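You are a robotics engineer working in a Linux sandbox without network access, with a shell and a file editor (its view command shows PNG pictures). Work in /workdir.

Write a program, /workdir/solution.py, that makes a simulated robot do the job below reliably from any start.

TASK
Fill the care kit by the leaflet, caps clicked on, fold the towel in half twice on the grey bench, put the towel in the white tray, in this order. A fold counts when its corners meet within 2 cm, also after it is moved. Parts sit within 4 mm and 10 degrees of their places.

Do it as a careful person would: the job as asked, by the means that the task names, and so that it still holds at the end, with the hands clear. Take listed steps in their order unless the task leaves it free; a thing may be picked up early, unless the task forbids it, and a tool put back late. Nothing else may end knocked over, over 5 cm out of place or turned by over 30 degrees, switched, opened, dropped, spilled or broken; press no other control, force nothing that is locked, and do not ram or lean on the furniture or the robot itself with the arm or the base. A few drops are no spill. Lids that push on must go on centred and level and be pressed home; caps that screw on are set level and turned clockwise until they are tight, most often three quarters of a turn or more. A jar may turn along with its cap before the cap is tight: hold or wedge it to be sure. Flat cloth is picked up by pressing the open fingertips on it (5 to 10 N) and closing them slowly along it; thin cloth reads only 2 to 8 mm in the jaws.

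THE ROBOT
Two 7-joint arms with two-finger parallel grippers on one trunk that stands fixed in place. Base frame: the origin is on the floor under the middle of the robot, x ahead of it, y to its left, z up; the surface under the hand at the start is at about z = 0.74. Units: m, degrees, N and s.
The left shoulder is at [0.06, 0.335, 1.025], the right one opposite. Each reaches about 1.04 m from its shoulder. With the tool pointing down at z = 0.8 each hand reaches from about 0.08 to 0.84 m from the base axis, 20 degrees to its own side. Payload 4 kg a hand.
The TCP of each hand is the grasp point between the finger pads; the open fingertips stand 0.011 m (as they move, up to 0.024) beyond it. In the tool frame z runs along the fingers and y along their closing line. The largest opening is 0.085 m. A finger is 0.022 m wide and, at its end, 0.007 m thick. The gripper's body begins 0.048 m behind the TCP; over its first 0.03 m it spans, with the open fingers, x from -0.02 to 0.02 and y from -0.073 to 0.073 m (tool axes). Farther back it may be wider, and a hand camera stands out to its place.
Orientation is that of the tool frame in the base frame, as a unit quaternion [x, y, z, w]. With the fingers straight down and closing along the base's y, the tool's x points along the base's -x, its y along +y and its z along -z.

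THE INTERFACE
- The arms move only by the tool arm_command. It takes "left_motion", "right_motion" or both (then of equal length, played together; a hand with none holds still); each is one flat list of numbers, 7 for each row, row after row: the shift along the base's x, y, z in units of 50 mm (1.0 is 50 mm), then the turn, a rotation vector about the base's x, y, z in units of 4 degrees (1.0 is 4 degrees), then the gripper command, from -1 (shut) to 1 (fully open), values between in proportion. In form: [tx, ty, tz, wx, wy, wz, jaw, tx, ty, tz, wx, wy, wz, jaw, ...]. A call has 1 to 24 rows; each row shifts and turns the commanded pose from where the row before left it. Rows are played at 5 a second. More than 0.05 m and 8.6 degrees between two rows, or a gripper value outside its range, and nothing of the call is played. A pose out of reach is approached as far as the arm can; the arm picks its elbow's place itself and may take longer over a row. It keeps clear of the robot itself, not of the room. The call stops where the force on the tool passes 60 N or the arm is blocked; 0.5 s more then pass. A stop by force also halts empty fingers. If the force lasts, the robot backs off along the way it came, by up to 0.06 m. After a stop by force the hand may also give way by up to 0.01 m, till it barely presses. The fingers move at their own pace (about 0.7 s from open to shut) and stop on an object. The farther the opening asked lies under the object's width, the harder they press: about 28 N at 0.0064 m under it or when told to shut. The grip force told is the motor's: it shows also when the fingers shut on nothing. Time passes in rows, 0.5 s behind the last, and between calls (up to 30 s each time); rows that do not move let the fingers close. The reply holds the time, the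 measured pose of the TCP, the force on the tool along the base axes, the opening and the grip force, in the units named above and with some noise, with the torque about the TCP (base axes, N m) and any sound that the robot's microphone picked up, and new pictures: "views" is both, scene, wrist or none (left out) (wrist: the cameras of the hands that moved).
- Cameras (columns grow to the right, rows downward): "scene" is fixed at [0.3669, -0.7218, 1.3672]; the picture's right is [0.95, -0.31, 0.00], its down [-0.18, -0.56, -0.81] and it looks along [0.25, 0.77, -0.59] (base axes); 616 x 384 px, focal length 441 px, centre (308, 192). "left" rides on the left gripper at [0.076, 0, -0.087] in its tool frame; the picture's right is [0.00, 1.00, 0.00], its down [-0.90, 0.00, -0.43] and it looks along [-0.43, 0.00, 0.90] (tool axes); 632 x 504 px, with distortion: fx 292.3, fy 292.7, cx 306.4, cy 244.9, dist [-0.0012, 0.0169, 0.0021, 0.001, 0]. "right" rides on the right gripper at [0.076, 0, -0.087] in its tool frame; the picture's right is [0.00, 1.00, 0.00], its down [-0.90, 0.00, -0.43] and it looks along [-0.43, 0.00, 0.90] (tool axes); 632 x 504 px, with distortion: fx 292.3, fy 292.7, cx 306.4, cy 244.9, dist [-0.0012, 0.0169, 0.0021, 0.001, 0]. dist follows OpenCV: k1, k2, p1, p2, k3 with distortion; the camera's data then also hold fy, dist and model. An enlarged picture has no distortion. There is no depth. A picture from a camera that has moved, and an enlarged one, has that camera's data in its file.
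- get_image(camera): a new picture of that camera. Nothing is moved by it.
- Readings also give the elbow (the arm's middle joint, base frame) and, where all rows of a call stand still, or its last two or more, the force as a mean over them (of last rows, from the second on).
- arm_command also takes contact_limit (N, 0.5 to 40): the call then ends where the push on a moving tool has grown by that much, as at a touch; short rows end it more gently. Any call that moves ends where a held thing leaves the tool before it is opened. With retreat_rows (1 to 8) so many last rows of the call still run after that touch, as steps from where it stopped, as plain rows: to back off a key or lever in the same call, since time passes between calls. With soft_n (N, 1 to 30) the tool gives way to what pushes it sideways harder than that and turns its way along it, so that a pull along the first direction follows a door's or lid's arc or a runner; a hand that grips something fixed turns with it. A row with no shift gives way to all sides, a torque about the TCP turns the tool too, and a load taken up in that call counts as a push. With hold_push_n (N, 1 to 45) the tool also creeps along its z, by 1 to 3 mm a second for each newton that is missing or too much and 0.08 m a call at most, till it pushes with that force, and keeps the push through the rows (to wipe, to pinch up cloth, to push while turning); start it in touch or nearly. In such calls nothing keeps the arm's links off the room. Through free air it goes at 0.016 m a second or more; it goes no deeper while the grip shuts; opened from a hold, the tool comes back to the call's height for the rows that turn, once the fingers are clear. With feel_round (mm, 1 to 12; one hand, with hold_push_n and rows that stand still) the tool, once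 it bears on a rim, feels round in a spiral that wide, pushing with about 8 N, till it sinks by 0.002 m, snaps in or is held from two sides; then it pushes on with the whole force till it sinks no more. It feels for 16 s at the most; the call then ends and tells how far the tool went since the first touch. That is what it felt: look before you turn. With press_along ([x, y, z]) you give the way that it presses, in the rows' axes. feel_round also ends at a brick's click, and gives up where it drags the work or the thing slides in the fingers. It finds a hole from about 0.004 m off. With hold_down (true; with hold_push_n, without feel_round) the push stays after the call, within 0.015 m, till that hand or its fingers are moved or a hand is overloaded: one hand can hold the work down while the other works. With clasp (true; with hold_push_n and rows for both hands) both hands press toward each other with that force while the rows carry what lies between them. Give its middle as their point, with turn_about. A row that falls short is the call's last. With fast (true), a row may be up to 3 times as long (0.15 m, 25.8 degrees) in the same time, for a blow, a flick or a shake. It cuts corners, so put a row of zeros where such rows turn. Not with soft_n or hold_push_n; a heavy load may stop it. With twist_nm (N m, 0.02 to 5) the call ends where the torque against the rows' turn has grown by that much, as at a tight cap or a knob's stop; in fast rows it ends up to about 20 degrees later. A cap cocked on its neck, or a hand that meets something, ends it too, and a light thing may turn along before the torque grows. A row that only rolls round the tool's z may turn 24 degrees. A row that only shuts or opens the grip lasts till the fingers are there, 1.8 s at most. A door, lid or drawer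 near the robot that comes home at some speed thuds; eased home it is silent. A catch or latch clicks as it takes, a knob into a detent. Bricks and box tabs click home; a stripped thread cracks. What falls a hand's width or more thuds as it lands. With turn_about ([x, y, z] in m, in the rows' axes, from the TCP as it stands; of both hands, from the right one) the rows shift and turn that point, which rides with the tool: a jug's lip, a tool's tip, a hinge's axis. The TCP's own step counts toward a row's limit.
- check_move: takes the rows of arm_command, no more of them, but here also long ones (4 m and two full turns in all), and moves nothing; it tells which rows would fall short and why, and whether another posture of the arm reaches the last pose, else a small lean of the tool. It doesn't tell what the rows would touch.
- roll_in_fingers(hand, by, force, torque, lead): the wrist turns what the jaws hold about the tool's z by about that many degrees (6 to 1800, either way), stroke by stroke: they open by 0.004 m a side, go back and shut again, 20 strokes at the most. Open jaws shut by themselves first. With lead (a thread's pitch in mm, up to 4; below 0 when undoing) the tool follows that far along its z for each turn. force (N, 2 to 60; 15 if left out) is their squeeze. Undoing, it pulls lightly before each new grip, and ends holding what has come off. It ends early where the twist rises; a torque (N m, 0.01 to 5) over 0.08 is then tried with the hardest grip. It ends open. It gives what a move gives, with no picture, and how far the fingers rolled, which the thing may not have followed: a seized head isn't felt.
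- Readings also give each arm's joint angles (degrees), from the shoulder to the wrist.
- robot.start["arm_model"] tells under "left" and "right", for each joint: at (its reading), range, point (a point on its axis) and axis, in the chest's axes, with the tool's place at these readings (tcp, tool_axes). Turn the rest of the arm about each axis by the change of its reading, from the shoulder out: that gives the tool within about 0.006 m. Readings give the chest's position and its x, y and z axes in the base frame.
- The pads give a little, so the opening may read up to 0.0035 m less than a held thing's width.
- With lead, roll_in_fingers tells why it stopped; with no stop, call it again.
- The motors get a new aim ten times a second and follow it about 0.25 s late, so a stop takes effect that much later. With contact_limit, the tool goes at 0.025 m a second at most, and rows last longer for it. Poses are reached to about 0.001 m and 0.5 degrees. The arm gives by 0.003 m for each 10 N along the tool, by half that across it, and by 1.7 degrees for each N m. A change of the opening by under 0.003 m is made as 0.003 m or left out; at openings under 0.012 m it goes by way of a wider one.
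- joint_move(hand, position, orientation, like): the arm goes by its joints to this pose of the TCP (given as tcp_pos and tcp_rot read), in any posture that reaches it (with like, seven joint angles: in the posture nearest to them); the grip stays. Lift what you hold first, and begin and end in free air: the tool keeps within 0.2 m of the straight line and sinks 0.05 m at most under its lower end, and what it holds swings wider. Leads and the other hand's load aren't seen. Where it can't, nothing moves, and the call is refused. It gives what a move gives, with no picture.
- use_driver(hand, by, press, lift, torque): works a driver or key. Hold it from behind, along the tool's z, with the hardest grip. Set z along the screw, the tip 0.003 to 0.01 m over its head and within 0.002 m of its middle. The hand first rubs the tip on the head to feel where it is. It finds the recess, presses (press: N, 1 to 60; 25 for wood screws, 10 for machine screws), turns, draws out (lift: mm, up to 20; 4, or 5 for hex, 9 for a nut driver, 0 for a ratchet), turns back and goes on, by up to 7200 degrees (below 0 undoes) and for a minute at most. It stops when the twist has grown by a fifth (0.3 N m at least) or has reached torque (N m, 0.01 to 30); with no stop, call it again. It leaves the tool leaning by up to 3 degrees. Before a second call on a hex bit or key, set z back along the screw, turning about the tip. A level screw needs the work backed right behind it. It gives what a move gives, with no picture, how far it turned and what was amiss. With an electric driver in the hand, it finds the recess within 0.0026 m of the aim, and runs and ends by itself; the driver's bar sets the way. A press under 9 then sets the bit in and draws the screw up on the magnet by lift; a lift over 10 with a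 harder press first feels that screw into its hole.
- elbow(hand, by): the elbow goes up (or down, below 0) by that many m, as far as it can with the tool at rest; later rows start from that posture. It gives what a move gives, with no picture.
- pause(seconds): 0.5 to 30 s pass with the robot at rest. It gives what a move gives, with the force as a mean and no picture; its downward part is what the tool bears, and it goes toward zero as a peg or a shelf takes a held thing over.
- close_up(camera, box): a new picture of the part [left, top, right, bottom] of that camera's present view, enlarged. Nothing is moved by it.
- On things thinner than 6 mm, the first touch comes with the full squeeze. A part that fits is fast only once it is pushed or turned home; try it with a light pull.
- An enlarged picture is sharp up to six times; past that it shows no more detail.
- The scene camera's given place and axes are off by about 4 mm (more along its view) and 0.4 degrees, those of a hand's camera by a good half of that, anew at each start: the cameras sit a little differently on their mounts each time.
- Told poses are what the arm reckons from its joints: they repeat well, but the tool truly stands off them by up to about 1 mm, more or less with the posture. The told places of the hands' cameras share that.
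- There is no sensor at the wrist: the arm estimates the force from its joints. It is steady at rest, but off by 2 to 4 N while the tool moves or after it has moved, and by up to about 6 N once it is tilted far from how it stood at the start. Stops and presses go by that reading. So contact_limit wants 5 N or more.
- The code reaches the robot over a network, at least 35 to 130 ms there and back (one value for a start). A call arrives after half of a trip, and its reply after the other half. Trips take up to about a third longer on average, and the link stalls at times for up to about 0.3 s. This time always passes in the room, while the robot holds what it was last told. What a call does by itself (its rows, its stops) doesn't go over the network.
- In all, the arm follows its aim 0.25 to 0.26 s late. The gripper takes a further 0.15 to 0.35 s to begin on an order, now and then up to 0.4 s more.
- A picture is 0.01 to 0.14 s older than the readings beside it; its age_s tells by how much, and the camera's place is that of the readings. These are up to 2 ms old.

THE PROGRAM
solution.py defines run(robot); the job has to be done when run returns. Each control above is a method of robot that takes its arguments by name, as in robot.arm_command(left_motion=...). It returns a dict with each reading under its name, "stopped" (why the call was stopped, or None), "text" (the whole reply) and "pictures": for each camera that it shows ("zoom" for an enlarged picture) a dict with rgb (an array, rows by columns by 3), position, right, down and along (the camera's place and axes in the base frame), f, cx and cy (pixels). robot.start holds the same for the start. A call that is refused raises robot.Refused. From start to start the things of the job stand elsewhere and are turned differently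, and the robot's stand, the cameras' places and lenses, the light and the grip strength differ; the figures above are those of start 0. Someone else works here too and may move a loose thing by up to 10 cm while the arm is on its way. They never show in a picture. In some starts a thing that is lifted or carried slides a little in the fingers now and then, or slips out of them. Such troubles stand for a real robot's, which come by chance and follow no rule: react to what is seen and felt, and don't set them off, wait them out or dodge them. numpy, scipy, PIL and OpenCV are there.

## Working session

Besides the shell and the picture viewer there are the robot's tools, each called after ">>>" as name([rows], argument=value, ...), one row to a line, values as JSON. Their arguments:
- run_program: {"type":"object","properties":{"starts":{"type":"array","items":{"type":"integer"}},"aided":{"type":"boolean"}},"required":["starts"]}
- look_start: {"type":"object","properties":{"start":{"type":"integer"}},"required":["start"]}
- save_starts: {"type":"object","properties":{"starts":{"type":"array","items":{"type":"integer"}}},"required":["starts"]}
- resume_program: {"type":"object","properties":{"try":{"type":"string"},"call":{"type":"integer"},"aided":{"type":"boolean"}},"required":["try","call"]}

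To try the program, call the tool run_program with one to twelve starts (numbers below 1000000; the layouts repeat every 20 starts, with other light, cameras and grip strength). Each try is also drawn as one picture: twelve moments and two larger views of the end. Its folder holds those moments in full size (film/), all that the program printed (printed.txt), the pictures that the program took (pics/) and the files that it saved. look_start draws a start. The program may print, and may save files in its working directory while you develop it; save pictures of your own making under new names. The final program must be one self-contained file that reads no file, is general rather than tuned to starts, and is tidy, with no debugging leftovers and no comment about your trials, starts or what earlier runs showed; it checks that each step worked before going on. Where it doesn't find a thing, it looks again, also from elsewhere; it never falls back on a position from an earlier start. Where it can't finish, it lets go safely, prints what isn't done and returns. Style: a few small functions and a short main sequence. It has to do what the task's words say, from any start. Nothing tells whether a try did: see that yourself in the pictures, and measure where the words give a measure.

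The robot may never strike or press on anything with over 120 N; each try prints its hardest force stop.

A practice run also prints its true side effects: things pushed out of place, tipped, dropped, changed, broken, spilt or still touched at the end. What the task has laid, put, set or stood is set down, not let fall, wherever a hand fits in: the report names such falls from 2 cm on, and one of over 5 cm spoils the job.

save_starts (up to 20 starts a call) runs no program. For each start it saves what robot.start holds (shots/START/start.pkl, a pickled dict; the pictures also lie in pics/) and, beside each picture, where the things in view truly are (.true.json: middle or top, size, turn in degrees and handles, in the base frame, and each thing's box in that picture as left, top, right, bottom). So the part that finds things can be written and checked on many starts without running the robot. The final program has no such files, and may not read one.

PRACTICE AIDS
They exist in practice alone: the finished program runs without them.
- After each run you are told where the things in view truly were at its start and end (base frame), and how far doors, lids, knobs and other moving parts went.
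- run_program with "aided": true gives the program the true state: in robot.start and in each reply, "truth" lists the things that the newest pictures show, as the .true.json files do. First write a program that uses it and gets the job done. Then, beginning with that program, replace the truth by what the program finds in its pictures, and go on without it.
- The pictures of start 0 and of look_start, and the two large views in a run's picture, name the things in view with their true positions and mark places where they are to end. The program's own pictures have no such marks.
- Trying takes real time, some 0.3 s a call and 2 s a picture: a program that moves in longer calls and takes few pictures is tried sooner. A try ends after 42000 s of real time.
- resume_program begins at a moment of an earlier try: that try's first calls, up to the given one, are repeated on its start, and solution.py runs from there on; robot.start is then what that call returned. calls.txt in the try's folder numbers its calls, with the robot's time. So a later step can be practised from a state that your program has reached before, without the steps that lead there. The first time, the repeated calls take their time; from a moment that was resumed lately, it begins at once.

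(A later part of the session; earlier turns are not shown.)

```bash
cd /workdir && cat src/c_towel.py
```

```text
# ---------------------------------------------------------------- the towel

TOWEL_SIDE = 0.30
PLY = 0.0012
INSET = 0.018
PRESS = 9.0
GAP = 0.003
BITE = {1: 0.044, 2: 0.066, 4: OPEN}
LANDING = {1: 0.022, 2: 0.032}
DROP = {1: 0.018, 2: 0.022, 4: 0.010}


class Spoilt(Exception):
    """The towel is not held or does not lie as it should."""


def towel_mask(picture):
    """The orange patches of a picture with their paler sheen, but without the wooden floor."""
    rgb = balanced(picture)
    warm = np.log(rgb[..., 0] / rgb[..., 2])
    core = cv2.erode((warm > 0.85).astype(np.uint8), np.ones((3, 3))) > 0
    mask = core.copy()
    for level in (0.7, 0.55, 0.42, 0.3):
        labels, count = ndimage.label(warm > level)
        sizes = np.bincount(labels.ravel())
        share = np.bincount(labels[mask], minlength=count + 1) / np.maximum(sizes, 1)
        share[0] = 0.0
        mask |= share[labels] > (0.2 if level > 0.6 else 0.65)
    return mask.astype(np.float32)


def outline(plan, mask):
    """The outline of the largest patch, counter-clockwise, one point a millimetre, and its area."""
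    contours, _ = cv2.findContours((mask > 0.5).astype(np.uint8), cv2.RETR_EXTERNAL, cv2.CHAIN_APPROX_NONE)
    if not contours:
        return None, 0.0
    points = plan.place(max(contours, key=cv2.contourArea)[:, 0, ::-1])
    area = 0.5 * np.sum(points[:, 0] * np.roll(points[:, 1], -1) - points[:, 1] * np.roll(points[:, 0], -1))
    points = ndimage.gaussian_filter1d(points[::1 if area > 0 else -1], 1.5, axis=0, mode="wrap")
    points = np.vstack([points, points[:1]])
    run = np.r_[0, np.cumsum(np.linalg.norm(np.diff(points, axis=0), axis=1))]
    even = np.arange(0, max(run[-1], 0.002), 0.001)
    return np.stack([np.interp(even, run, points[:, k]) for k in (0, 1)], axis=1), abs(area)


def line_through(points):
    """A point and the direction of the best line, and the points' scatter about it."""
    middle = points.mean(axis=0)
    direction = np.linalg.svd(points - middle, full_matrices=False)[2][0]
    direction *= np.sign(direction @ (points[-1] - points[0])) or 1.0
    return middle, direction, np.std((points - middle) @ across(direction))


def crossing(p, u, q, v):
    return p + u * ((q - p) @ across(v)) / (u @ across(v))


class Tip:
    """A convex bend of the outline, with how much it looks like a corner of the towel."""

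    def __init__(self, points, index):
        self.index = index
        before = line_through(points.take(range(index - 45, index - 5), axis=0, mode="wrap"))
        after = line_through(points.take(range(index + 6, index + 46), axis=0, mode="wrap"))
        self.angle = 180.0 - wrap(bearing(after[1]) - bearing(before[1]))
        self.inward = unit(across(before[1]) + across(after[1]))
        self.place = points[index]
        self.quality = 0.0
        if 50 < self.angle < 135:
            apex = crossing(*before[:2], *after[:2])
            gap = np.linalg.norm(apex - points[index])
            self.quality = np.exp(-0.5 * (((self.angle - 90) / 14) ** 2 + (max(gap - 0.003, 0) / 0.004) ** 2
                                          + (max(before[2], after[2]) / 0.0015) ** 2))
            if gap < 0.006:
                self.place = apex


def tips(points):
    if points is None or len(points) < 100:
        return []
    ahead, behind = np.roll(points, -16, axis=0) - points, points - np.roll(points, 16, axis=0)
    turn = np.degrees(np.arctan2(behind[:, 0] * ahead[:, 1] - behind[:, 1] * ahead[:, 0], (ahead * behind).sum(axis=1)))
    peaks = (turn == ndimage.maximum_filter1d(turn, 31, mode="wrap")) & (turn > 28)
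    return [Tip(points, int(i)) for i in np.flatnonzero(peaks)]


def pair_worth(points, a, b):
    """How likely it is that the outline from tip a on to tip b is one whole edge of the towel."""
    run = (b.index - a.index) % len(points) / 1000
    span = np.linalg.norm(b.place - a.place)
    if not 0.10 < span < TOWEL_SIDE + 0.025:
        return 0.0
    straight = np.exp(-max(run / span - 1.04, 0) * 3) * np.exp(-max(run - TOWEL_SIDE - 0.03, 0) / 0.05)
    return (0.3 + a.quality + b.quality + a.quality * b.quality) * (0.1 + straight) * span / TOWEL_SIDE


def flat_corners(points, area):
    """The four corners if the outline is that of the open towel, else None."""
    best = sorted(sorted(tips(points), key=lambda t: -t.quality)[:4], key=lambda t: t.index)
    if len(best) < 4 or min(t.quality for t in best) < 0.15 or area < 0.93 * TOWEL_SIDE ** 2:
        return None
    corners = np.array([t.place for t in best])
    sides = np.linalg.norm(corners - np.roll(corners, 1, axis=0), axis=1)
    diagonals = np.linalg.norm(corners[:2] - corners[2:], axis=1) / np.sqrt(2)
    return corners if np.abs(np.r_[sides, diagonals] - TOWEL_SIDE).max() < 0.014 else None


def touch_pose(xy, up, yaw, lean, opening):
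    """The pose with the lowest edge of the fingertips up above the bench at xy."""
    p = pose(at_height(xy, BENCH_Z + up), yaw, lean, opening)
    return changed(p, 0.008 * np.sin(np.radians(np.linalg.norm(lean))) * UP - finger_length(opening) * rotation(p).apply(UP))


class Hold:
    """One or both hands on a line of the towel. The line's angle is the bearing from the right hand to the left."""

    def __init__(self, hands, centre, angle, span, end_centre, end_angle):
        self.hands, self.span = hands, span
        self.turn, self.room = {}, 0.155
        for hand in hands:
            ends = [(a, easy_yaw(hand, self.point(hand, c, a))) for c, a in ((centre, angle), (end_centre, end_angle))]
            twist = {turn: max(abs(a + turn - easy) for a, easy in ends) for turn in range(-360, 541, 180)}
            outward = [turn for turn in twist if (turn % 360 == 180) == (hand == "left") and twist[turn] < 140]
            self.turn[hand] = min(outward or twist, key=twist.get)
            self.room = self.room if outward else 0.22

    def point(self, hand, centre, angle):
        return centre + SIDE[hand] * self.span / 2 * heading(angle)

    def poses(self, centre, angle, up, opening=0.0, tilt=(0.0, 0.0)):
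        """The hands lean apart as they need room, and as the arms' reach needs; open fingertips stay level."""
        apart = np.clip((self.room - self.span) * 160, 0, 18) * (len(self.hands) - 1)
        poses = {}
        for hand in self.hands:
            xy, yaw, axis = self.point(hand, centre, angle), angle + self.turn[hand], heading(angle)
            away = unit(xy - SHOULDER[hand][:2])
            p = touch_pose(xy, up, yaw, tilt - SIDE[hand] * apart * axis, opening)
            p = within_reach(hand, p, axis * np.sign(axis @ away) if opening else away)
            poses[hand] = touch_pose(xy, up, yaw, p[4:6], opening)
        return poses


class Towel:
    def __init__(self, arms, spot):
        self.arms, self.spot = arms, np.asarray(spot, float)

    def note(self, tag):
        pass

    def look(self, centre):
        """Outline and area of the towel, seen from above with the left hand's camera."""
        arms = self.arms
        yaw = min((180, 270), key=lambda y: abs(y - arms.pose["left"][3]))
        goal = within_reach("left", view_pose("left", at_height(centre, BENCH_Z), 0.45, yaw, 9, 16.5))
        aside = pose([min(max(centre[0], 0.4), 0.5), min(centre[1] - 0.38, -0.25), BENCH_Z + 0.28], 225)
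        arms.move({"left": goal, "right": aside}, step=0.05, rest=1, views="wrist")
        picture = arms.reply["pictures"]["left"]
        plan = Plan(centre, 0.35, 0.001, BENCH_Z + 0.004)
        return outline(plan, plan.draw(picture, towel_mask(picture)))

    def seen_corner(self, hand, near, inward, reach=0.06):
        """The outermost corner of the outline near a point in that hand's newest picture, or None."""
        picture = self.arms.reply["pictures"][hand]
        plan = Plan(near, 0.16, 0.001, BENCH_Z + 0.007)
        points, _ = outline(plan, plan.draw(picture, towel_mask(picture)))
        found = [t for t in tips(points) if t.inward @ inward > 0.7 and np.linalg.norm(t.place - near) < reach]
        print("   corner", hand, [((t.place * 1000).round().tolist(), round(t.angle), round(float(t.quality), 2)) for t in found])
        return min(found, key=lambda t: t.place @ inward, default=None)

    def hover(self, hold, centre, angle, bite):
        poses = hold.poses(centre, angle, 0.1, bite)
        apart = {h: 0.03 * SIDE[h] * at_height(heading(angle), 0.0) * (len(poses) - 1) for h in poses}
        self.arms.move({h: within_reach(h, changed(p, 0.08 * UP + apart[h])) for h, p in poses.items()}, poses,
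                       step=0.05, rest=2, views="wrist")

    def pinch(self, hold, centre, angle, inward, layers):
        """Press the open fingertips down at centre and shut them. The finger on the inward side,
        which stands on the cloth, keeps its place; the other one sweeps the edge toward it."""
        arms, bite = self.arms, BITE[layers]
        thickness = layers * PLY * np.linalg.norm(inward)
        poses = hold.poses(centre, angle, thickness / 2 - 0.001 - 0.0003 * PRESS, bite, inward * np.degrees(thickness / (bite + 0.007)))
        arms.move({h: changed(p, 0.04 * UP) for h, p in poses.items()}, rest=2)
        free = {h: arms.force(h)[2] for h in poses}
        arms.move({h: changed(p, 0.012 * UP) for h, p in poses.items()}, poses, step=0.02, rest=2)
        self.note("down")
        steps = int(bite / 0.007) + 1
        openings = bite * np.clip(1 - np.arange(-1, steps + 2) / steps, 0, 1)
        paths = {}
        for h, p in poses.items():
            p[2] += np.clip((arms.force(h)[2] - free[h] - PRESS) * 0.0003, -0.003, 0.006)
            sway = 0.0006 * rotation(p).apply([1.0, 0.0, 0.0])
            paths[h] = [changed(p, at_height(inward * (bite - last) / 2, finger_length(last) - finger_length(bite)) + sway * (k % 2), opening=now)
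                        for k, (last, now) in enumerate(zip(openings, openings[1:]))]
        if arms.play(paths):
            arms.move({h: path[-1] for h, path in paths.items()}, rest=2)
        self.note("shut")

    def glide(self, *goals, speed=0.02, rest=0, **options):
        """Move through the goals with a gentle start and stop, so that the towel does not swing."""
        hands = list(goals[0])
        nodes = np.array([[self.arms.pose[h] for h in hands]] + [[goal[h] for h in hands] for goal in goals])
        spans = np.abs(np.diff(nodes, axis=0))
        cost = np.maximum(np.linalg.norm(spans[..., :3], axis=-1) / speed,
                          (spans[..., 3] + np.linalg.norm(spans[..., 4:6], axis=-1)) / 8).max(axis=1)
        run = np.r_[0, np.cumsum(cost + 1e-6)]
        pace = np.r_[np.convolve(np.ones(int(np.ceil(run[-1]))), np.ones(4) / 4), np.zeros(rest)]
        reached = np.cumsum(pace) / pace.sum() * run[-1]
        return self.arms.play({h: [np.array([np.interp(r, run, column) for column in nodes[:, k].T]) for r in reached]
                               for k, h in enumerate(hands)}, **options)

    def carry(self, *goals, **options):
        """Glide with the towel in every hand that moves."""
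        why = self.glide(*goals, **options)
        if why or min(self.arms.width(h) for h in goals[0]) < 0.0008:
            raise Spoilt(why or "the towel is not in the fingers")

    def let_go(self, hands, opening):
        arms = self.arms
        self.note("laid")
        arms.move({h: changed(arms.pose[h], opening=min(opening, OPEN)) for h in hands}, rest=1)
        arms.move({h: changed(arms.pose[h], 0.03 * UP) for h in hands},
                  {h: within_reach(h, changed(arms.pose[h], 0.08 * UP)) for h in hands}, step=0.025, rest=1, views="wrist")
        self.note("open")

    def put_down(self):
        """Lay whatever the hands still hold down at the work spot."""
        arms = self.arms
        held = [h for h in HANDS if arms.pose[h][6] == 0.0 and arms.width(h) > 0.0008]
        arms.move({h: arms.pose[h] if h in held else within_reach(h, changed(arms.pose[h], (0.0, 0.1 * SIDE[h], 0.06), opening=0.05))
                   for h in HANDS}, rest=1)
        if held:
            middle = np.mean([arms.pose[h][:3] for h in held], axis=0)
            shift = at_height(self.spot + 0.12 * unit(self.spot - middle[:2]), BENCH_Z + 0.045) - middle
            self.glide({h: within_reach(h, changed(arms.pose[h], shift)) for h in held})
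            self.let_go(held, 0.06)

    def hang(self, hold, centre, angle):
        """Lift the pinched towel over centre and pull it taut between the hands."""
        arms = self.arms
        hold.span -= 0.006
        self.carry({h: changed(p, 0.05 * UP) for h, p in arms.pose.items()}, hold.poses(centre, angle, 0.30), speed=0.04)
        self.note("lifted")
        hold.span += 0.1
        arms.move(hold.poses(centre, angle, 0.30), step=0.005, contact_limit=5)
        ends = [p[:3] + finger_length(0.0) * rotation(p).apply(UP) for p in arms.pose.values()]
        hold.span = np.linalg.norm(ends[0] - ends[1]) - 0.005
        print("span", round(hold.span, 3))

    def line_up(self, a, b, angle):
        """For an edge that has the towel on the left of the way from a to b: its ends by hand, and
        the way that it will face once the line from the right hand to the left is turned to angle."""
        start = angle + (bearing(b - a) - angle + 110) % 180 - 110
        sign = np.sign(heading(start) @ (b - a))
        return dict(zip(HANDS, (b, a) if sign > 0 else (a, b))), start, sign

    def lay_out(self, a, b):
        """Lift the towel by two points of its outline, pull it taut between them and lay it out."""
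        _, start, sign = self.line_up(a, b, 90)
        inward, onward = sign * across(heading(start)), -sign * across(heading(90))
        centre = (a + b) / 2 + inward * (BITE[1] / 2 - GAP)
        hold = Hold(HANDS, centre, start, np.linalg.norm(b - a), self.spot, 90)
        self.hover(hold, centre, start, BITE[1])
        self.pinch(hold, centre, start, inward, 1)
        end = self.spot + onward * 0.13
        self.hang(hold, end - onward * 0.305, 90)
        self.carry(hold.poses(end - onward * 0.305, 90, 0.29), hold.poses(end - onward * 0.03, 90, 0.04), hold.poses(end, 90, 0.012))
        self.let_go(HANDS, 0.06)
        return onward

    def spread(self, centre):
        """Lay the towel out till it lies open. Returns the corners of the edge that trailed."""
        onward = np.zeros(2)
        for count in range(8):
            points, area = self.look(centre)
            self.note(f"look area {area:.4f}")
            found = tips(points)
            print([((t.place * 1000).round().tolist(), round(t.angle), round(float(t.quality), 2)) for t in found if t.quality > 0.01])

            def worth(pair):
                along = unit(pair[1].place - pair[0].place)
                return pair_worth(points, *pair) * (0.6 + 0.4 * abs(along[1])) * (1 + 0.4 * across(along) @ onward)

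            a, b = max(((a, b) for a in found for b in found if a is not b), key=worth)
            along = unit(b.place - a.place)
            if area > 0.078 and min(a.quality, b.quality) > 0.3 and across(along) @ onward > 0.8:
                return a.place, b.place
            try:
                onward = self.lay_out(*[t.place + 1.414 * INSET * t.inward - INSET * across(along) for t in (a, b)])
            except Spoilt as trouble:
                print(trouble)
                self.put_down()
                onward = np.zeros(2)
            centre = self.spot
        raise Failed("the towel could not be spread out")

    def take_edge(self, a, b, centre, angle, layers):
        """Pinch an edge at its two corners. Returns the hold and the way that the edge will face."""
        ends, start, sign = self.line_up(a, b, angle)
        hold = Hold(HANDS, (a + b) / 2, start, np.linalg.norm(b - a) - 2 * INSET, centre, angle)
        inward = sign * across(heading(start))
        self.hover(hold, (a + b) / 2 + inward * (BITE[layers] / 2 - GAP), start, BITE[layers])
        for h in HANDS:
            tip = self.seen_corner(h, ends[h], unit(inward - SIDE[h] * heading(start)), 0.02)
            ends[h] = ends[h] if tip is None else tip.place
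        line = ends["left"] - ends["right"]
        start += wrap(bearing(line) - start)
        hold.span, inward = np.linalg.norm(line) - 2 * INSET, sign * across(heading(start))
        self.pinch(hold, (ends["left"] + ends["right"]) / 2 + inward * (BITE[layers] / 2 - GAP), start, inward, layers)
        return hold, -sign * across(heading(angle))

    def fold(self, a, b, centre, angle, layers):
        """Lift the towel by the corners a and b, lay its lower half round centre and fold the upper half onto it."""
        hold, onward = self.take_edge(a, b, centre, angle, layers)
        length = TOWEL_SIDE - BITE[layers] + GAP
        radius = (length - LANDING[layers] + 0.01) / 2
        edge = centre + onward * 0.072
        self.hang(hold, edge + onward * 0.05, angle)
        self.carry(hold.poses(edge + onward * 0.05, angle, length + 0.02), hold.poses(edge - onward * 0.05, angle, length - 0.03),
                   hold.poses(edge - onward * 0.17, angle, radius), rest=1, views="wrist")
        self.note("half")
        ends = {h: edge + SIDE[h] * (hold.span / 2 + INSET) * heading(angle) for h in HANDS}
        taut = hold.span
        for turns in ((90, 70, 50), (30, 10)):
            for h in HANDS:
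                tip = self.seen_corner(h, ends[h], unit(-onward - SIDE[h] * heading(angle)))
                ends[h] = ends[h] if tip is None else tip.place
            line = ends["left"] - ends["right"]
            hold.span = np.clip(np.linalg.norm(line) - 2 * INSET, taut - 0.02, taut)
            goal = (ends["left"] + ends["right"]) / 2 - onward * LANDING[layers]
            self.carry(*[hold.poses(goal - onward * radius * (1 - heading(turn)[0]), angle + wrap(bearing(line) - angle),
                                    max(radius * heading(turn)[1], DROP[layers]) if turn > 10 else DROP[layers]) for turn in turns],
                       rest=1, views="wrist")
            self.note("back")
        self.let_go(HANDS, BITE[layers] + 0.016)
        return ends, onward
```

```bash
cd /workdir && cat dev.py && cat exp_face.py && cat exp_towel3.py && cat exp_fold2.py | head -60 && cat tl.py
```

```text
import time, json, glob, os, sys, numpy as np, cv2
T0=time.time()
LOG=open('log.txt','a') if 'runs/' in os.getcwd() else sys.stdout
def log(*a):
    print(*a,file=LOG,flush=True)
def truth(r,name,key='centre'):
    for x in r.get('truth') or []:
        if x['name']==name and key in x: return x
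def note(self,tag):
    r=self.arms.reply; t=truth(r,'towel')
    log(f"{tag:10s} t{r['t']:.1f} real{time.time()-T0:.0f} stop={str(r['stopped'])[:40]}",*[f"|{h[0]} {np.round(r[h+'_tcp_pos'],3).tolist()} F{r[h+'_force']} w{r[h+'_gripper_width']*1000:.1f}" for h in('left','right')])
    if t: log('     ',(np.array(t['own_corners'])*1000-[0,0,740]).round().astype(int).tolist(),t['lies_open'],t['top_z'])
def loadpic(f):
    d=json.load(open(f[:-4]+'.json')); d={k:(np.array(v) if isinstance(v,list) else v) for k,v in d.items()}
    d['rgb']=cv2.imread(f)[:,:,::-1].copy(); return d
def start_no():
    return int(os.getcwd().split('start')[-1])
BENCH={0:(.748,-.236),1:(.648,-.286),2:(.698,-.336),3:(.748,-.386),4:(.698,-.286),5:(.598,-.336),6:(.748,-.186),7:(.798,-.386),8:(.598,-.336),9:(.748,-.236),10:(.598,-.386),11:(.598,-.386),12:(.598,-.336),13:(.698,-.336),14:(.698,-.286),15:(.648,-.336),16:(.748,-.336),17:(.748,-.236),18:(.648,-.186),19:(.648,-.286)}
def install(sol):
    sol.print=log
    if hasattr(sol,'Towel'): sol.Towel.note=note
    if hasattr(sol,'Kit'): sol.Kit.note=kitnote
    play=sol.Arms.play
    def p(self,paths,**o):
        why=play(self,paths,**o)
        if why and 'as was asked' not in why:
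            log('!!',why,{h:np.round(v[-1],3).tolist() for h,v in paths.items()}); (lambda *a: None)('!!',[l for l in self.reply['text'].split('\n') if not any(k in l for k in('chest','torque','elbow:','grip','tcp_rot'))])
        return why
    sol.Arms.play=p
def watch(robot,arms):
    """log every call with a sound, and things that moved while not held (aided only)"""
    TR={t['name']:t for t in robot.start.get('truth') or [] if 'centre' in t}; HELD={}
    cmd=robot.arm_command; JL=open('joints.jsonl','a')
    def arm_command(**k):
        r=cmd(**k)
        JL.write(json.dumps({'t':r['t'],'stop':r['stopped'],'opt':{a:b for a,b in k.items() if 'motion' not in a},'rows':max(len(v) for a,v in k.items() if 'motion' in a)//7,**{h:{'p':r[h+'_tcp_pos'],'q':r[h+'_tcp_rot'],'j':r[h+'_joint angles'],'e':r[h+'_elbow'],'f':r[h+'_force'],'w':r[h+'_gripper_width']} for h in('left','right') if h+'_motion' in k},'text':r['text'].split('\n')[:2]})+'\n'); JL.flush()
        snd=[l for l in r['text'].split('\n') if 'heard' in l]
        if snd: log('   ',snd,r['t'])
        for t in r.get('truth') or []:
            if 'centre' not in t or t['name']=='towel': continue
            old=TR.get(t['name']); TR[t['name']]=t; n=t['name']
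            rel=np.subtract(t['centre'],r['right_tcp_pos'])
            if np.linalg.norm(rel[:2])<0.012 and r['right_grip_force']>8: TR[n]=None
            elif old and np.linalg.norm(np.subtract(old['centre'],t['centre']))>0.003: log('  MOVED',n,old['centre'],t['centre'],old['yaw'],t['yaw'],t['tilt'],'t',r['t'],'tcp',r['right_tcp_pos'])
        return r
    robot.arm_command=arm_command

def kitnote(self,part,shift):
    import kd,sol
    r=self.arms.reply; a=truth(r,kd.NAMES[part.name])
    if not a: return
    if part.onto: b=np.array(truth(r,kd.NAMES[part.onto])['centre'][:2])
    else: return log('  true tilt',a['tilt'])
    R=sol.rotation(self.arms.pose['right']).inv()
    log('  aimerr',(R.apply(sol.at_height(shift[:2]-(b-a['centre'][:2]),0.))*1000).round(1)[:2].tolist(),a['tilt'])

PICS={}
def count_pics(robot):
    """keep the newest truth, so that pictures can be paired with it"""
    for name in('arm_command','get_image','close_up'):
        def wrap(f):
            def g(**k):
                r=f(**k)
                if r.get('pictures'): PICS.update(r['pictures']); PICS['truth']=truth(r,'towel') or PICS.get('truth')
                return r
            return g
        setattr(robot,name,wrap(getattr(robot,name)))
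def snap(arms,tag,hand,corner,out):
    import pickle
    n=len(glob.glob('snap_*.pkl'))
    pickle.dump(dict(tag=tag,hand=hand,corner=corner,out=out,wide=PICS[hand],zoom=PICS['zoom'],truth=truth(arms.reply,'towel')),open(f'snap_{n:02d}.pkl','wb'))
import sys; sys.path.insert(0,'/workdir')
from exp_fold2 import *
import pickle
def zoom(robot,pt,half=60):
    cam=pickle.load(open(f'/workdir/shots/{dev.start_no()%20}/start.pkl','rb'))['pictures']['scene']
    u,v=project(cam,pt); robot.close_up(camera='scene',box=[int(u-half*1.3),int(v-half*.8),int(u+half*1.3),int(v+half*.8)])
def tip_pose(tip,yaw,lean,opening=0.):
    p=pose(tip,yaw,lean,opening); return changed(p,-finger_length(opening)*rotation(p).apply(UP))
def drag(tw,h,a,b,yaw,yaw2=None,F=6,th=0.002):
    arms=tw.arms; p=tp(h,a,th-0.0003*F,yaw,op=OPEN)
    arms.go(h,changed(p,0.1*UP),changed(p,0.03*UP),step=0.05,rest=2); free=arms.force(h)[2]
    arms.go(h,changed(p,0.012*UP),p,step=0.02,rest=2); tw.note('press')
    dz=np.clip((arms.force(h)[2]-free-F)*0.0003,-0.003,0.006)
    q=changed(tp(h,b,th-0.0003*F,yaw if yaw2 is None else yaw2,op=OPEN),dz*UP)
    tw.glide({h:changed(p,dz*UP)},{h:q},speed=0.015); tw.note('dragged')
    arms.go(h,changed(q,0.02*UP),changed(q,0.08*UP),step=0.03,rest=1,views='wrist')
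def face(tw,h,edge,out,yaw,tilt=45,op=0.062,robot=None):
    """edge: point on the bench's edge"""
    arms=tw.arms; lean=-tilt*out; t=np.radians(tilt); n=at_height(out*np.cos(t),-np.sin(t))
    def low(u,z): return tip_pose(at_height(edge+u*out,BENCH_Z+z)-n*op/2,yaw,lean,op)
    arms.go(h,low(0.08,0.06),low(0.06,-0.028),low(0.03,-0.028),step=0.04)
    arms.go(h,low(0.008,-0.028),step=0.01,rest=1,views='wrist'); tw.note('under')
    arms.go(h,low(0.007,0.004),step=0.01)
    arms.go(h,tip_pose(at_height(edge-0.002*out,BENCH_Z+0.02),yaw,lean,0.),rest=4,views='wrist'); tw.note('gripped')
def run(robot):
  try:
    arms=Arms(robot); dev.watch(robot,arms); s=dev.start_no(); bx,by=dev.BENCH[s%20]; xf,yl=bx-0.396,by+0.6425
    tw=Towel(arms,[xf+0.19,yl-0.19]); v=pop(); dev.log(v); X=np.array([1.,0]); Y=np.array([0,1.]); tw.note('start')
    inset,over,tilt,up,land=[float(a) for a in v.split(',')]; inset,over,up,land=inset/1000,over/1000,up/1000,land/1000
    c=C(tw); o=np.argsort(c[:,1]); P1=c[o[2:]].mean(axis=0); P2=c[o[:2]].mean(axis=0); side=np.sign(P1[0]-dev.truth(arms.reply,'towel')['centre'][0])
    ang=bearing(P1-P2)-90; a=P1-0.055*heading(90+ang)-side*0.068*heading(ang)
    drag(tw,'left',a,np.array([a[0],yl+over-0.055]),270+ang,270)
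    c=C(tw); P1=c[o[2:]].mean(axis=0); P2=c[o[:2]].mean(axis=0)
    g=np.array([P1[0]-side*inset,yl]); face(tw,'left',g,Y,180)
    goal=P2+[-side*inset,land]; mid=(g+goal)/2; R=np.linalg.norm(g-goal)/2
    G=[]
    for phi in list(range(20,171,15))+[180]:
        tl=np.interp(phi,[45,135],[-45,tilt])
        G.append({'left':tip_pose(at_height(mid+(g-mid)*np.cos(np.radians(phi)),BENCH_Z+max(0.9*R*np.sin(np.radians(phi)),up)),180,(0,tl))})
    tw.glide(*G[:6]); tw.note('top'); zoom(robot,at_height(mid,0.8),80)
    tw.glide(*G[6:],rest=1,views='wrist'); tw.note('over'); zoom(robot,at_height(mid,0.76),80)
    p=changed(arms.pose['left'],opening=0.018); ax=rotation(p).apply(UP)
    arms.go('left',p); arms.go('left',changed(p,-0.04*ax),changed(p,-0.04*ax+0.06*UP),step=0.015,rest=1,views='wrist'); tw.note('off'); zoom(robot,at_height(mid,0.76),80)
    tw.look(goal+[0,0.05]); tw.note('fold2')
  except robot.Refused as e: dev.log('REFUSED',e)
import sys; sys.path.insert(0,'/workdir')
import sol, dev, json
from sol import *
dev.install(sol)
def quad(tw,centre,tag):
    pts,area=tw.look(centre); tw.note(tag+f' area {area:.4f}')
    box=cv2.boxPoints(cv2.minAreaRect((pts*1000).astype(np.float32))).astype(float)/1000
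    c=np.array([pts[np.argmax(pts@np.sign(b-box.mean(axis=0)))] for b in box])
    c=c[np.argsort([(bearing(p-c.mean(axis=0))+180)%360 for p in c])]   # near-right, far-right, far-left, near-left
    dev.log('quad',(c*1000).round().tolist()); return c
def inspect(tw,hand,corner,out,tag):
    arms=tw.arms
    for turn,lean in((0,18),(0,-20)):
        yaw=bearing(-out)+turn; e=easy_yaw(hand,corner); yaw=e+wrap(yaw-e)
        if abs(yaw-e)>150: yaw=e+np.sign(yaw-e)*150
        p=within_reach(hand,view_pose(hand,at_height(corner-out*0.015,BENCH_Z+0.005),0.2,yaw,-lean,14))
        arms.go(hand,p,step=0.05,rest=1,views='wrist'); pic=arms.reply['pictures'][hand]
        u,v=project(pic,at_height(corner-out*0.015,BENCH_Z+0.005)); arms.picture(hand,[max(u-100,0),max(v-80,0),u+100,v+80]); dev.snap(arms,tag,hand,corner,out)
def run(robot):
    arms=Arms(robot); s=dev.start_no(); dev.watch(robot,arms); dev.count_pics(robot)
    bx,by=dev.BENCH[s%20]
    tw=Towel(arms,[bx-0.396+0.19,by+0.6425-0.19]); centre=dev.truth(robot.start,'towel')['centre'][:2]
    for cycle in range(2):
      try:
        dev.log('CYCLE',cycle)
        a,b=tw.spread(centre); centre=tw.spot
        mid=np.array([np.clip(0.48,tw.spot[0]-0.03,tw.spot[0]+0.06),tw.spot[1]])
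        ends,on=tw.fold(a,b,mid,90,1)
        for h in HANDS: inspect(tw,h,ends[h],unit(on+[0,SIDE[h]]),'f1')
        c=quad(tw,mid,'FOLD1')
        mid2=np.array([mid[0],max(0,mid[1]-0.09)])
        ends,on2=tw.fold(c[0],c[1],mid2,0,2)
        c=quad(tw,mid2,'FOLD2')
        out=unit(on+on2); P=c[np.argmax(c@out)]
        arms.go('left',pose([0.42,0.45,1.05],180),step=0.05)
        inspect(tw,'right',P,out,'f2')
        ang=bearing(out); hold=Hold(['right'],P,ang,0.,P,ang)
        tw.hover(hold,P-out*0.028,ang,OPEN)
        tip=tw.seen_corner('right',P,-out,0.02); P=P if tip is None else tip.place
        tw.pinch(hold,P-out*0.028,ang,np.zeros(2),4)
        tw.carry(hold.poses(P-out*0.04,ang,0.05),hold.poses(P-out*0.2,ang,0.24),speed=0.025); tw.note('carried')
        robot.get_image(camera='scene')
        tw.carry(hold.poses(P-out*0.23,ang,0.2),hold.poses(P-out*0.06,ang,0.04),hold.poses(P-out*0.028,ang,DROP[4]))
        tw.let_go(['right'],0.06)
        inspect(tw,'right',P,out,'end')
        quad(tw,mid2,'END'); centre=mid2
      except Spoilt as e: dev.log('SPOILT',e); tw.put_down()
      except Failed as e: dev.log('FAILED',e); return
      except robot.Refused as e: dev.log('REFUSED',e); return
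import sys; sys.path.insert(0,'/workdir')
import sol, dev, os
from sol import *
dev.install(sol)
def pop():
    if 'runs/' not in os.getcwd(): return sys.argv[2]
    q=open('/workdir/queue.txt').read().split(); open('/workdir/queue.txt','w').write('\n'.join(q[1:])); return q[0]
def C(tw): return np.array(dev.truth(tw.arms.reply,'towel')['own_corners'])[:,:2]
def tp(h,xy,up,yaw,lean=(0,0),op=0.):
    p=within_reach(h,touch_pose(xy,up,yaw,np.array(lean,float),op)); return touch_pose(xy,up,yaw,p[4:6],op)
def jaws(tw,specs,a,b,n=7):
    arms=tw.arms; paths={}
    for h,(inw,sh) in specs.items():
        p=arms.pose[h]; op=a+(b-a)*np.clip(np.arange(-1,n+2)/n,0,1); side=rotation(p).apply([1,0,0])
        paths[h]=[changed(p,at_height(np.array(inw)*sh*(a-last)/2,finger_length(last)-finger_length(a))+0.0006*(k%2)*side,opening=now) for k,(last,now) in enumerate(zip(op,op[1:]))]
    arms.play(paths)
def grab(tw,S,Y,L,inw,bite,F,sh,th):
    arms=tw.arms
    P={h:tp(h,S[h],th-0.001-0.0003*F,Y[h],L[h],bite) for h in S}
    arms.move({h:within_reach(h,changed(p,0.16*UP-0.03*at_height(unit(L[h]),0.)*(np.linalg.norm(L[h])>5))) for h,p in P.items()},{h:changed(p,0.05*UP) for h,p in P.items()},step=0.05,rest=2)
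    free={h:arms.force(h)[2] for h in P}
    arms.move({h:changed(p,0.015*UP) for h,p in P.items()},P,step=0.02,rest=2); tw.note('down')
    arms.move({h:changed(p,np.clip((arms.force(h)[2]-free[h]-F)*0.0003,-0.003,0.006)*UP) for h,p in P.items()})
    jaws(tw,{h:(inw,sh) for h in S},bite,0.); tw.note('shut')
def fold(tw,tips,on,edge,bottom,Y,lean,depth,bite,up,wide,land):
    arms=tw.arms; ax=unit(tips['left']-tips['right']); ax=across(on)*np.sign(across(on)@ax); d={h:unit(on+SIDE[h]*ax) for h in HANDS}
    L={h:-lean*d[h] for h in HANDS}; S={h:tips[h]-depth*d[h] for h in HANDS}
    grab(tw,S,Y,L,on,bite,7,0,0.)
    span=np.linalg.norm(S['left']-S['right'])
    def at(c,z,s): return {h:tp(h,c+SIDE[h]*ax*s/2,z,Y[h],L[h]) for h in HANDS}
    tw.glide({h:changed(p,0.05*UP) for h,p in arms.pose.items()},at(edge+on*0.03,0.32,span-0.006),speed=0.04); tw.note('lifted')
    arms.move(at(edge+on*0.03,0.32,span+0.08),step=0.005,contact_limit=5)
    ends=[p[:3]+finger_length(0.0)*rotation(p).apply(UP) for p in arms.pose.values()]; span=np.linalg.norm(ends[0]-ends[1])-0.004; dev.log('span',round(span,3))
    tw.glide(at(edge+on*0.03,0.30,span),at(edge-on*0.15,0.15,span),speed=0.02); tw.note('half')
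    for back,z in((0.05,0.05),(0.0,up)):
        c=C(tw); E={h:bottom(c,h)-land*d[h]-back*on for h in HANDS}; m=(E['left']+E['right'])/2; v=E['left']-E['right']; v*=min(1,span/np.linalg.norm(v))
        tw.glide({h:tp(h,m+SIDE[h]*v/2,z,Y[h],L[h]) for h in HANDS},speed=0.015); tw.note('back')
    for h in HANDS: arms.picture(h)
    jaws(tw,{h:(on,0) for h in HANDS},0.,wide,5)
    arms.move({h:changed(arms.pose[h],0.04*UP) for h in HANDS},step=0.02); tw.note('off')
    for h in HANDS: arms.picture(h)
    arms.move({h:within_reach(h,changed(arms.pose[h],0.12*UP+0.04*at_height(d[h],0.))) for h in HANDS},step=0.04)
def run(robot):
  try:
    arms=Arms(robot); dev.watch(robot,arms); tw=Towel(arms,[0.39,0.11]); v=pop(); dev.log(v); tw.note('start')
    depth,bite,up,wide,land=[float(a)/1000 for a in v.split(',')]; X=np.array([1.,0]); Y=np.array([0,1.]); c=C(tw)
    far=np.argsort(c[:,0])[2:]; near=np.argsort(c[:,0])[:2]; far=far[np.argsort(-c[far,1])]; near=near[np.argsort(-c[near,1])]
    top=dict(zip(HANDS,far)); bot=dict(zip(HANDS,near)); y=c[:,1].mean()
    fold(tw,{h:c[top[h]] for h in HANDS},X,np.array([0.53,y]),lambda c,h:c[bot[h]],{'left':225,'right':135},0,depth,bite,up,wide,land)
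    pts,area=tw.look([0.46,y]); tw.note('fold1'); c=C(tw)
    M=pts[np.argmax(pts@[-1,-1])]; P=(c[top['right']]+c[bot['right']])/2; dev.log('M',M.round(3))
    def bottom(c,h):
        Q=(c[top['left']]+c[bot['left']])/2
        return Q if h=='right' else tw.seen_corner('left',Q-[0.145,0],unit([1,1]))
    fold(tw,{'left':M,'right':P},-Y,np.array([0.47,y-0.13]),bottom,{'left':45,'right':135},14,depth+0.004,bite+0.008,up+0.006,wide,land+0.004)
    pts,area=tw.look([0.46,y-0.05]); tw.note('fold2')
  except robot.Refused as e: dev.log('REFUSED',e)
import sys,re
# compact towel log: python3 tl.py RUN [regex of tags]
run=sys.argv[1]; pat=re.compile(sys.argv[2] if len(sys.argv)>2 else '.')
L=open(f'runs/{run}/log.txt').read().split('\n')
for i,l in enumerate(L):
    if l.startswith('      [[') or l.startswith("!! ['t"): continue
    if not pat.search(l.split(' t')[0] if ' real' in l else l): continue
    if ' real' in l:
        tag=l.split(' t')[0].strip(); t=re.search(r' t([\d.]+) ',l).group(1)
        hs=re.findall(r'\|(\w) (\[[^]]*\]) F\[[^,]*,[^,]*, ([^]]*)\] w([\d.]+)',l)
        o=' '.join(f"{h}({','.join(str(round(float(v)*1000-(740 if k==2 else 0))) for k,v in enumerate(p[1:-1].split(',')))}) F{float(f):.0f} w{w}" for h,p,f,w in hs) if not re.search('look|area|iron|open',tag) else ''
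        c=L[i+1].strip().replace(', ',',') if L[i+1].startswith('      [[') else ''
        print(tag,t,o,c)
    else: print(l[:170].replace(', ',','))
```

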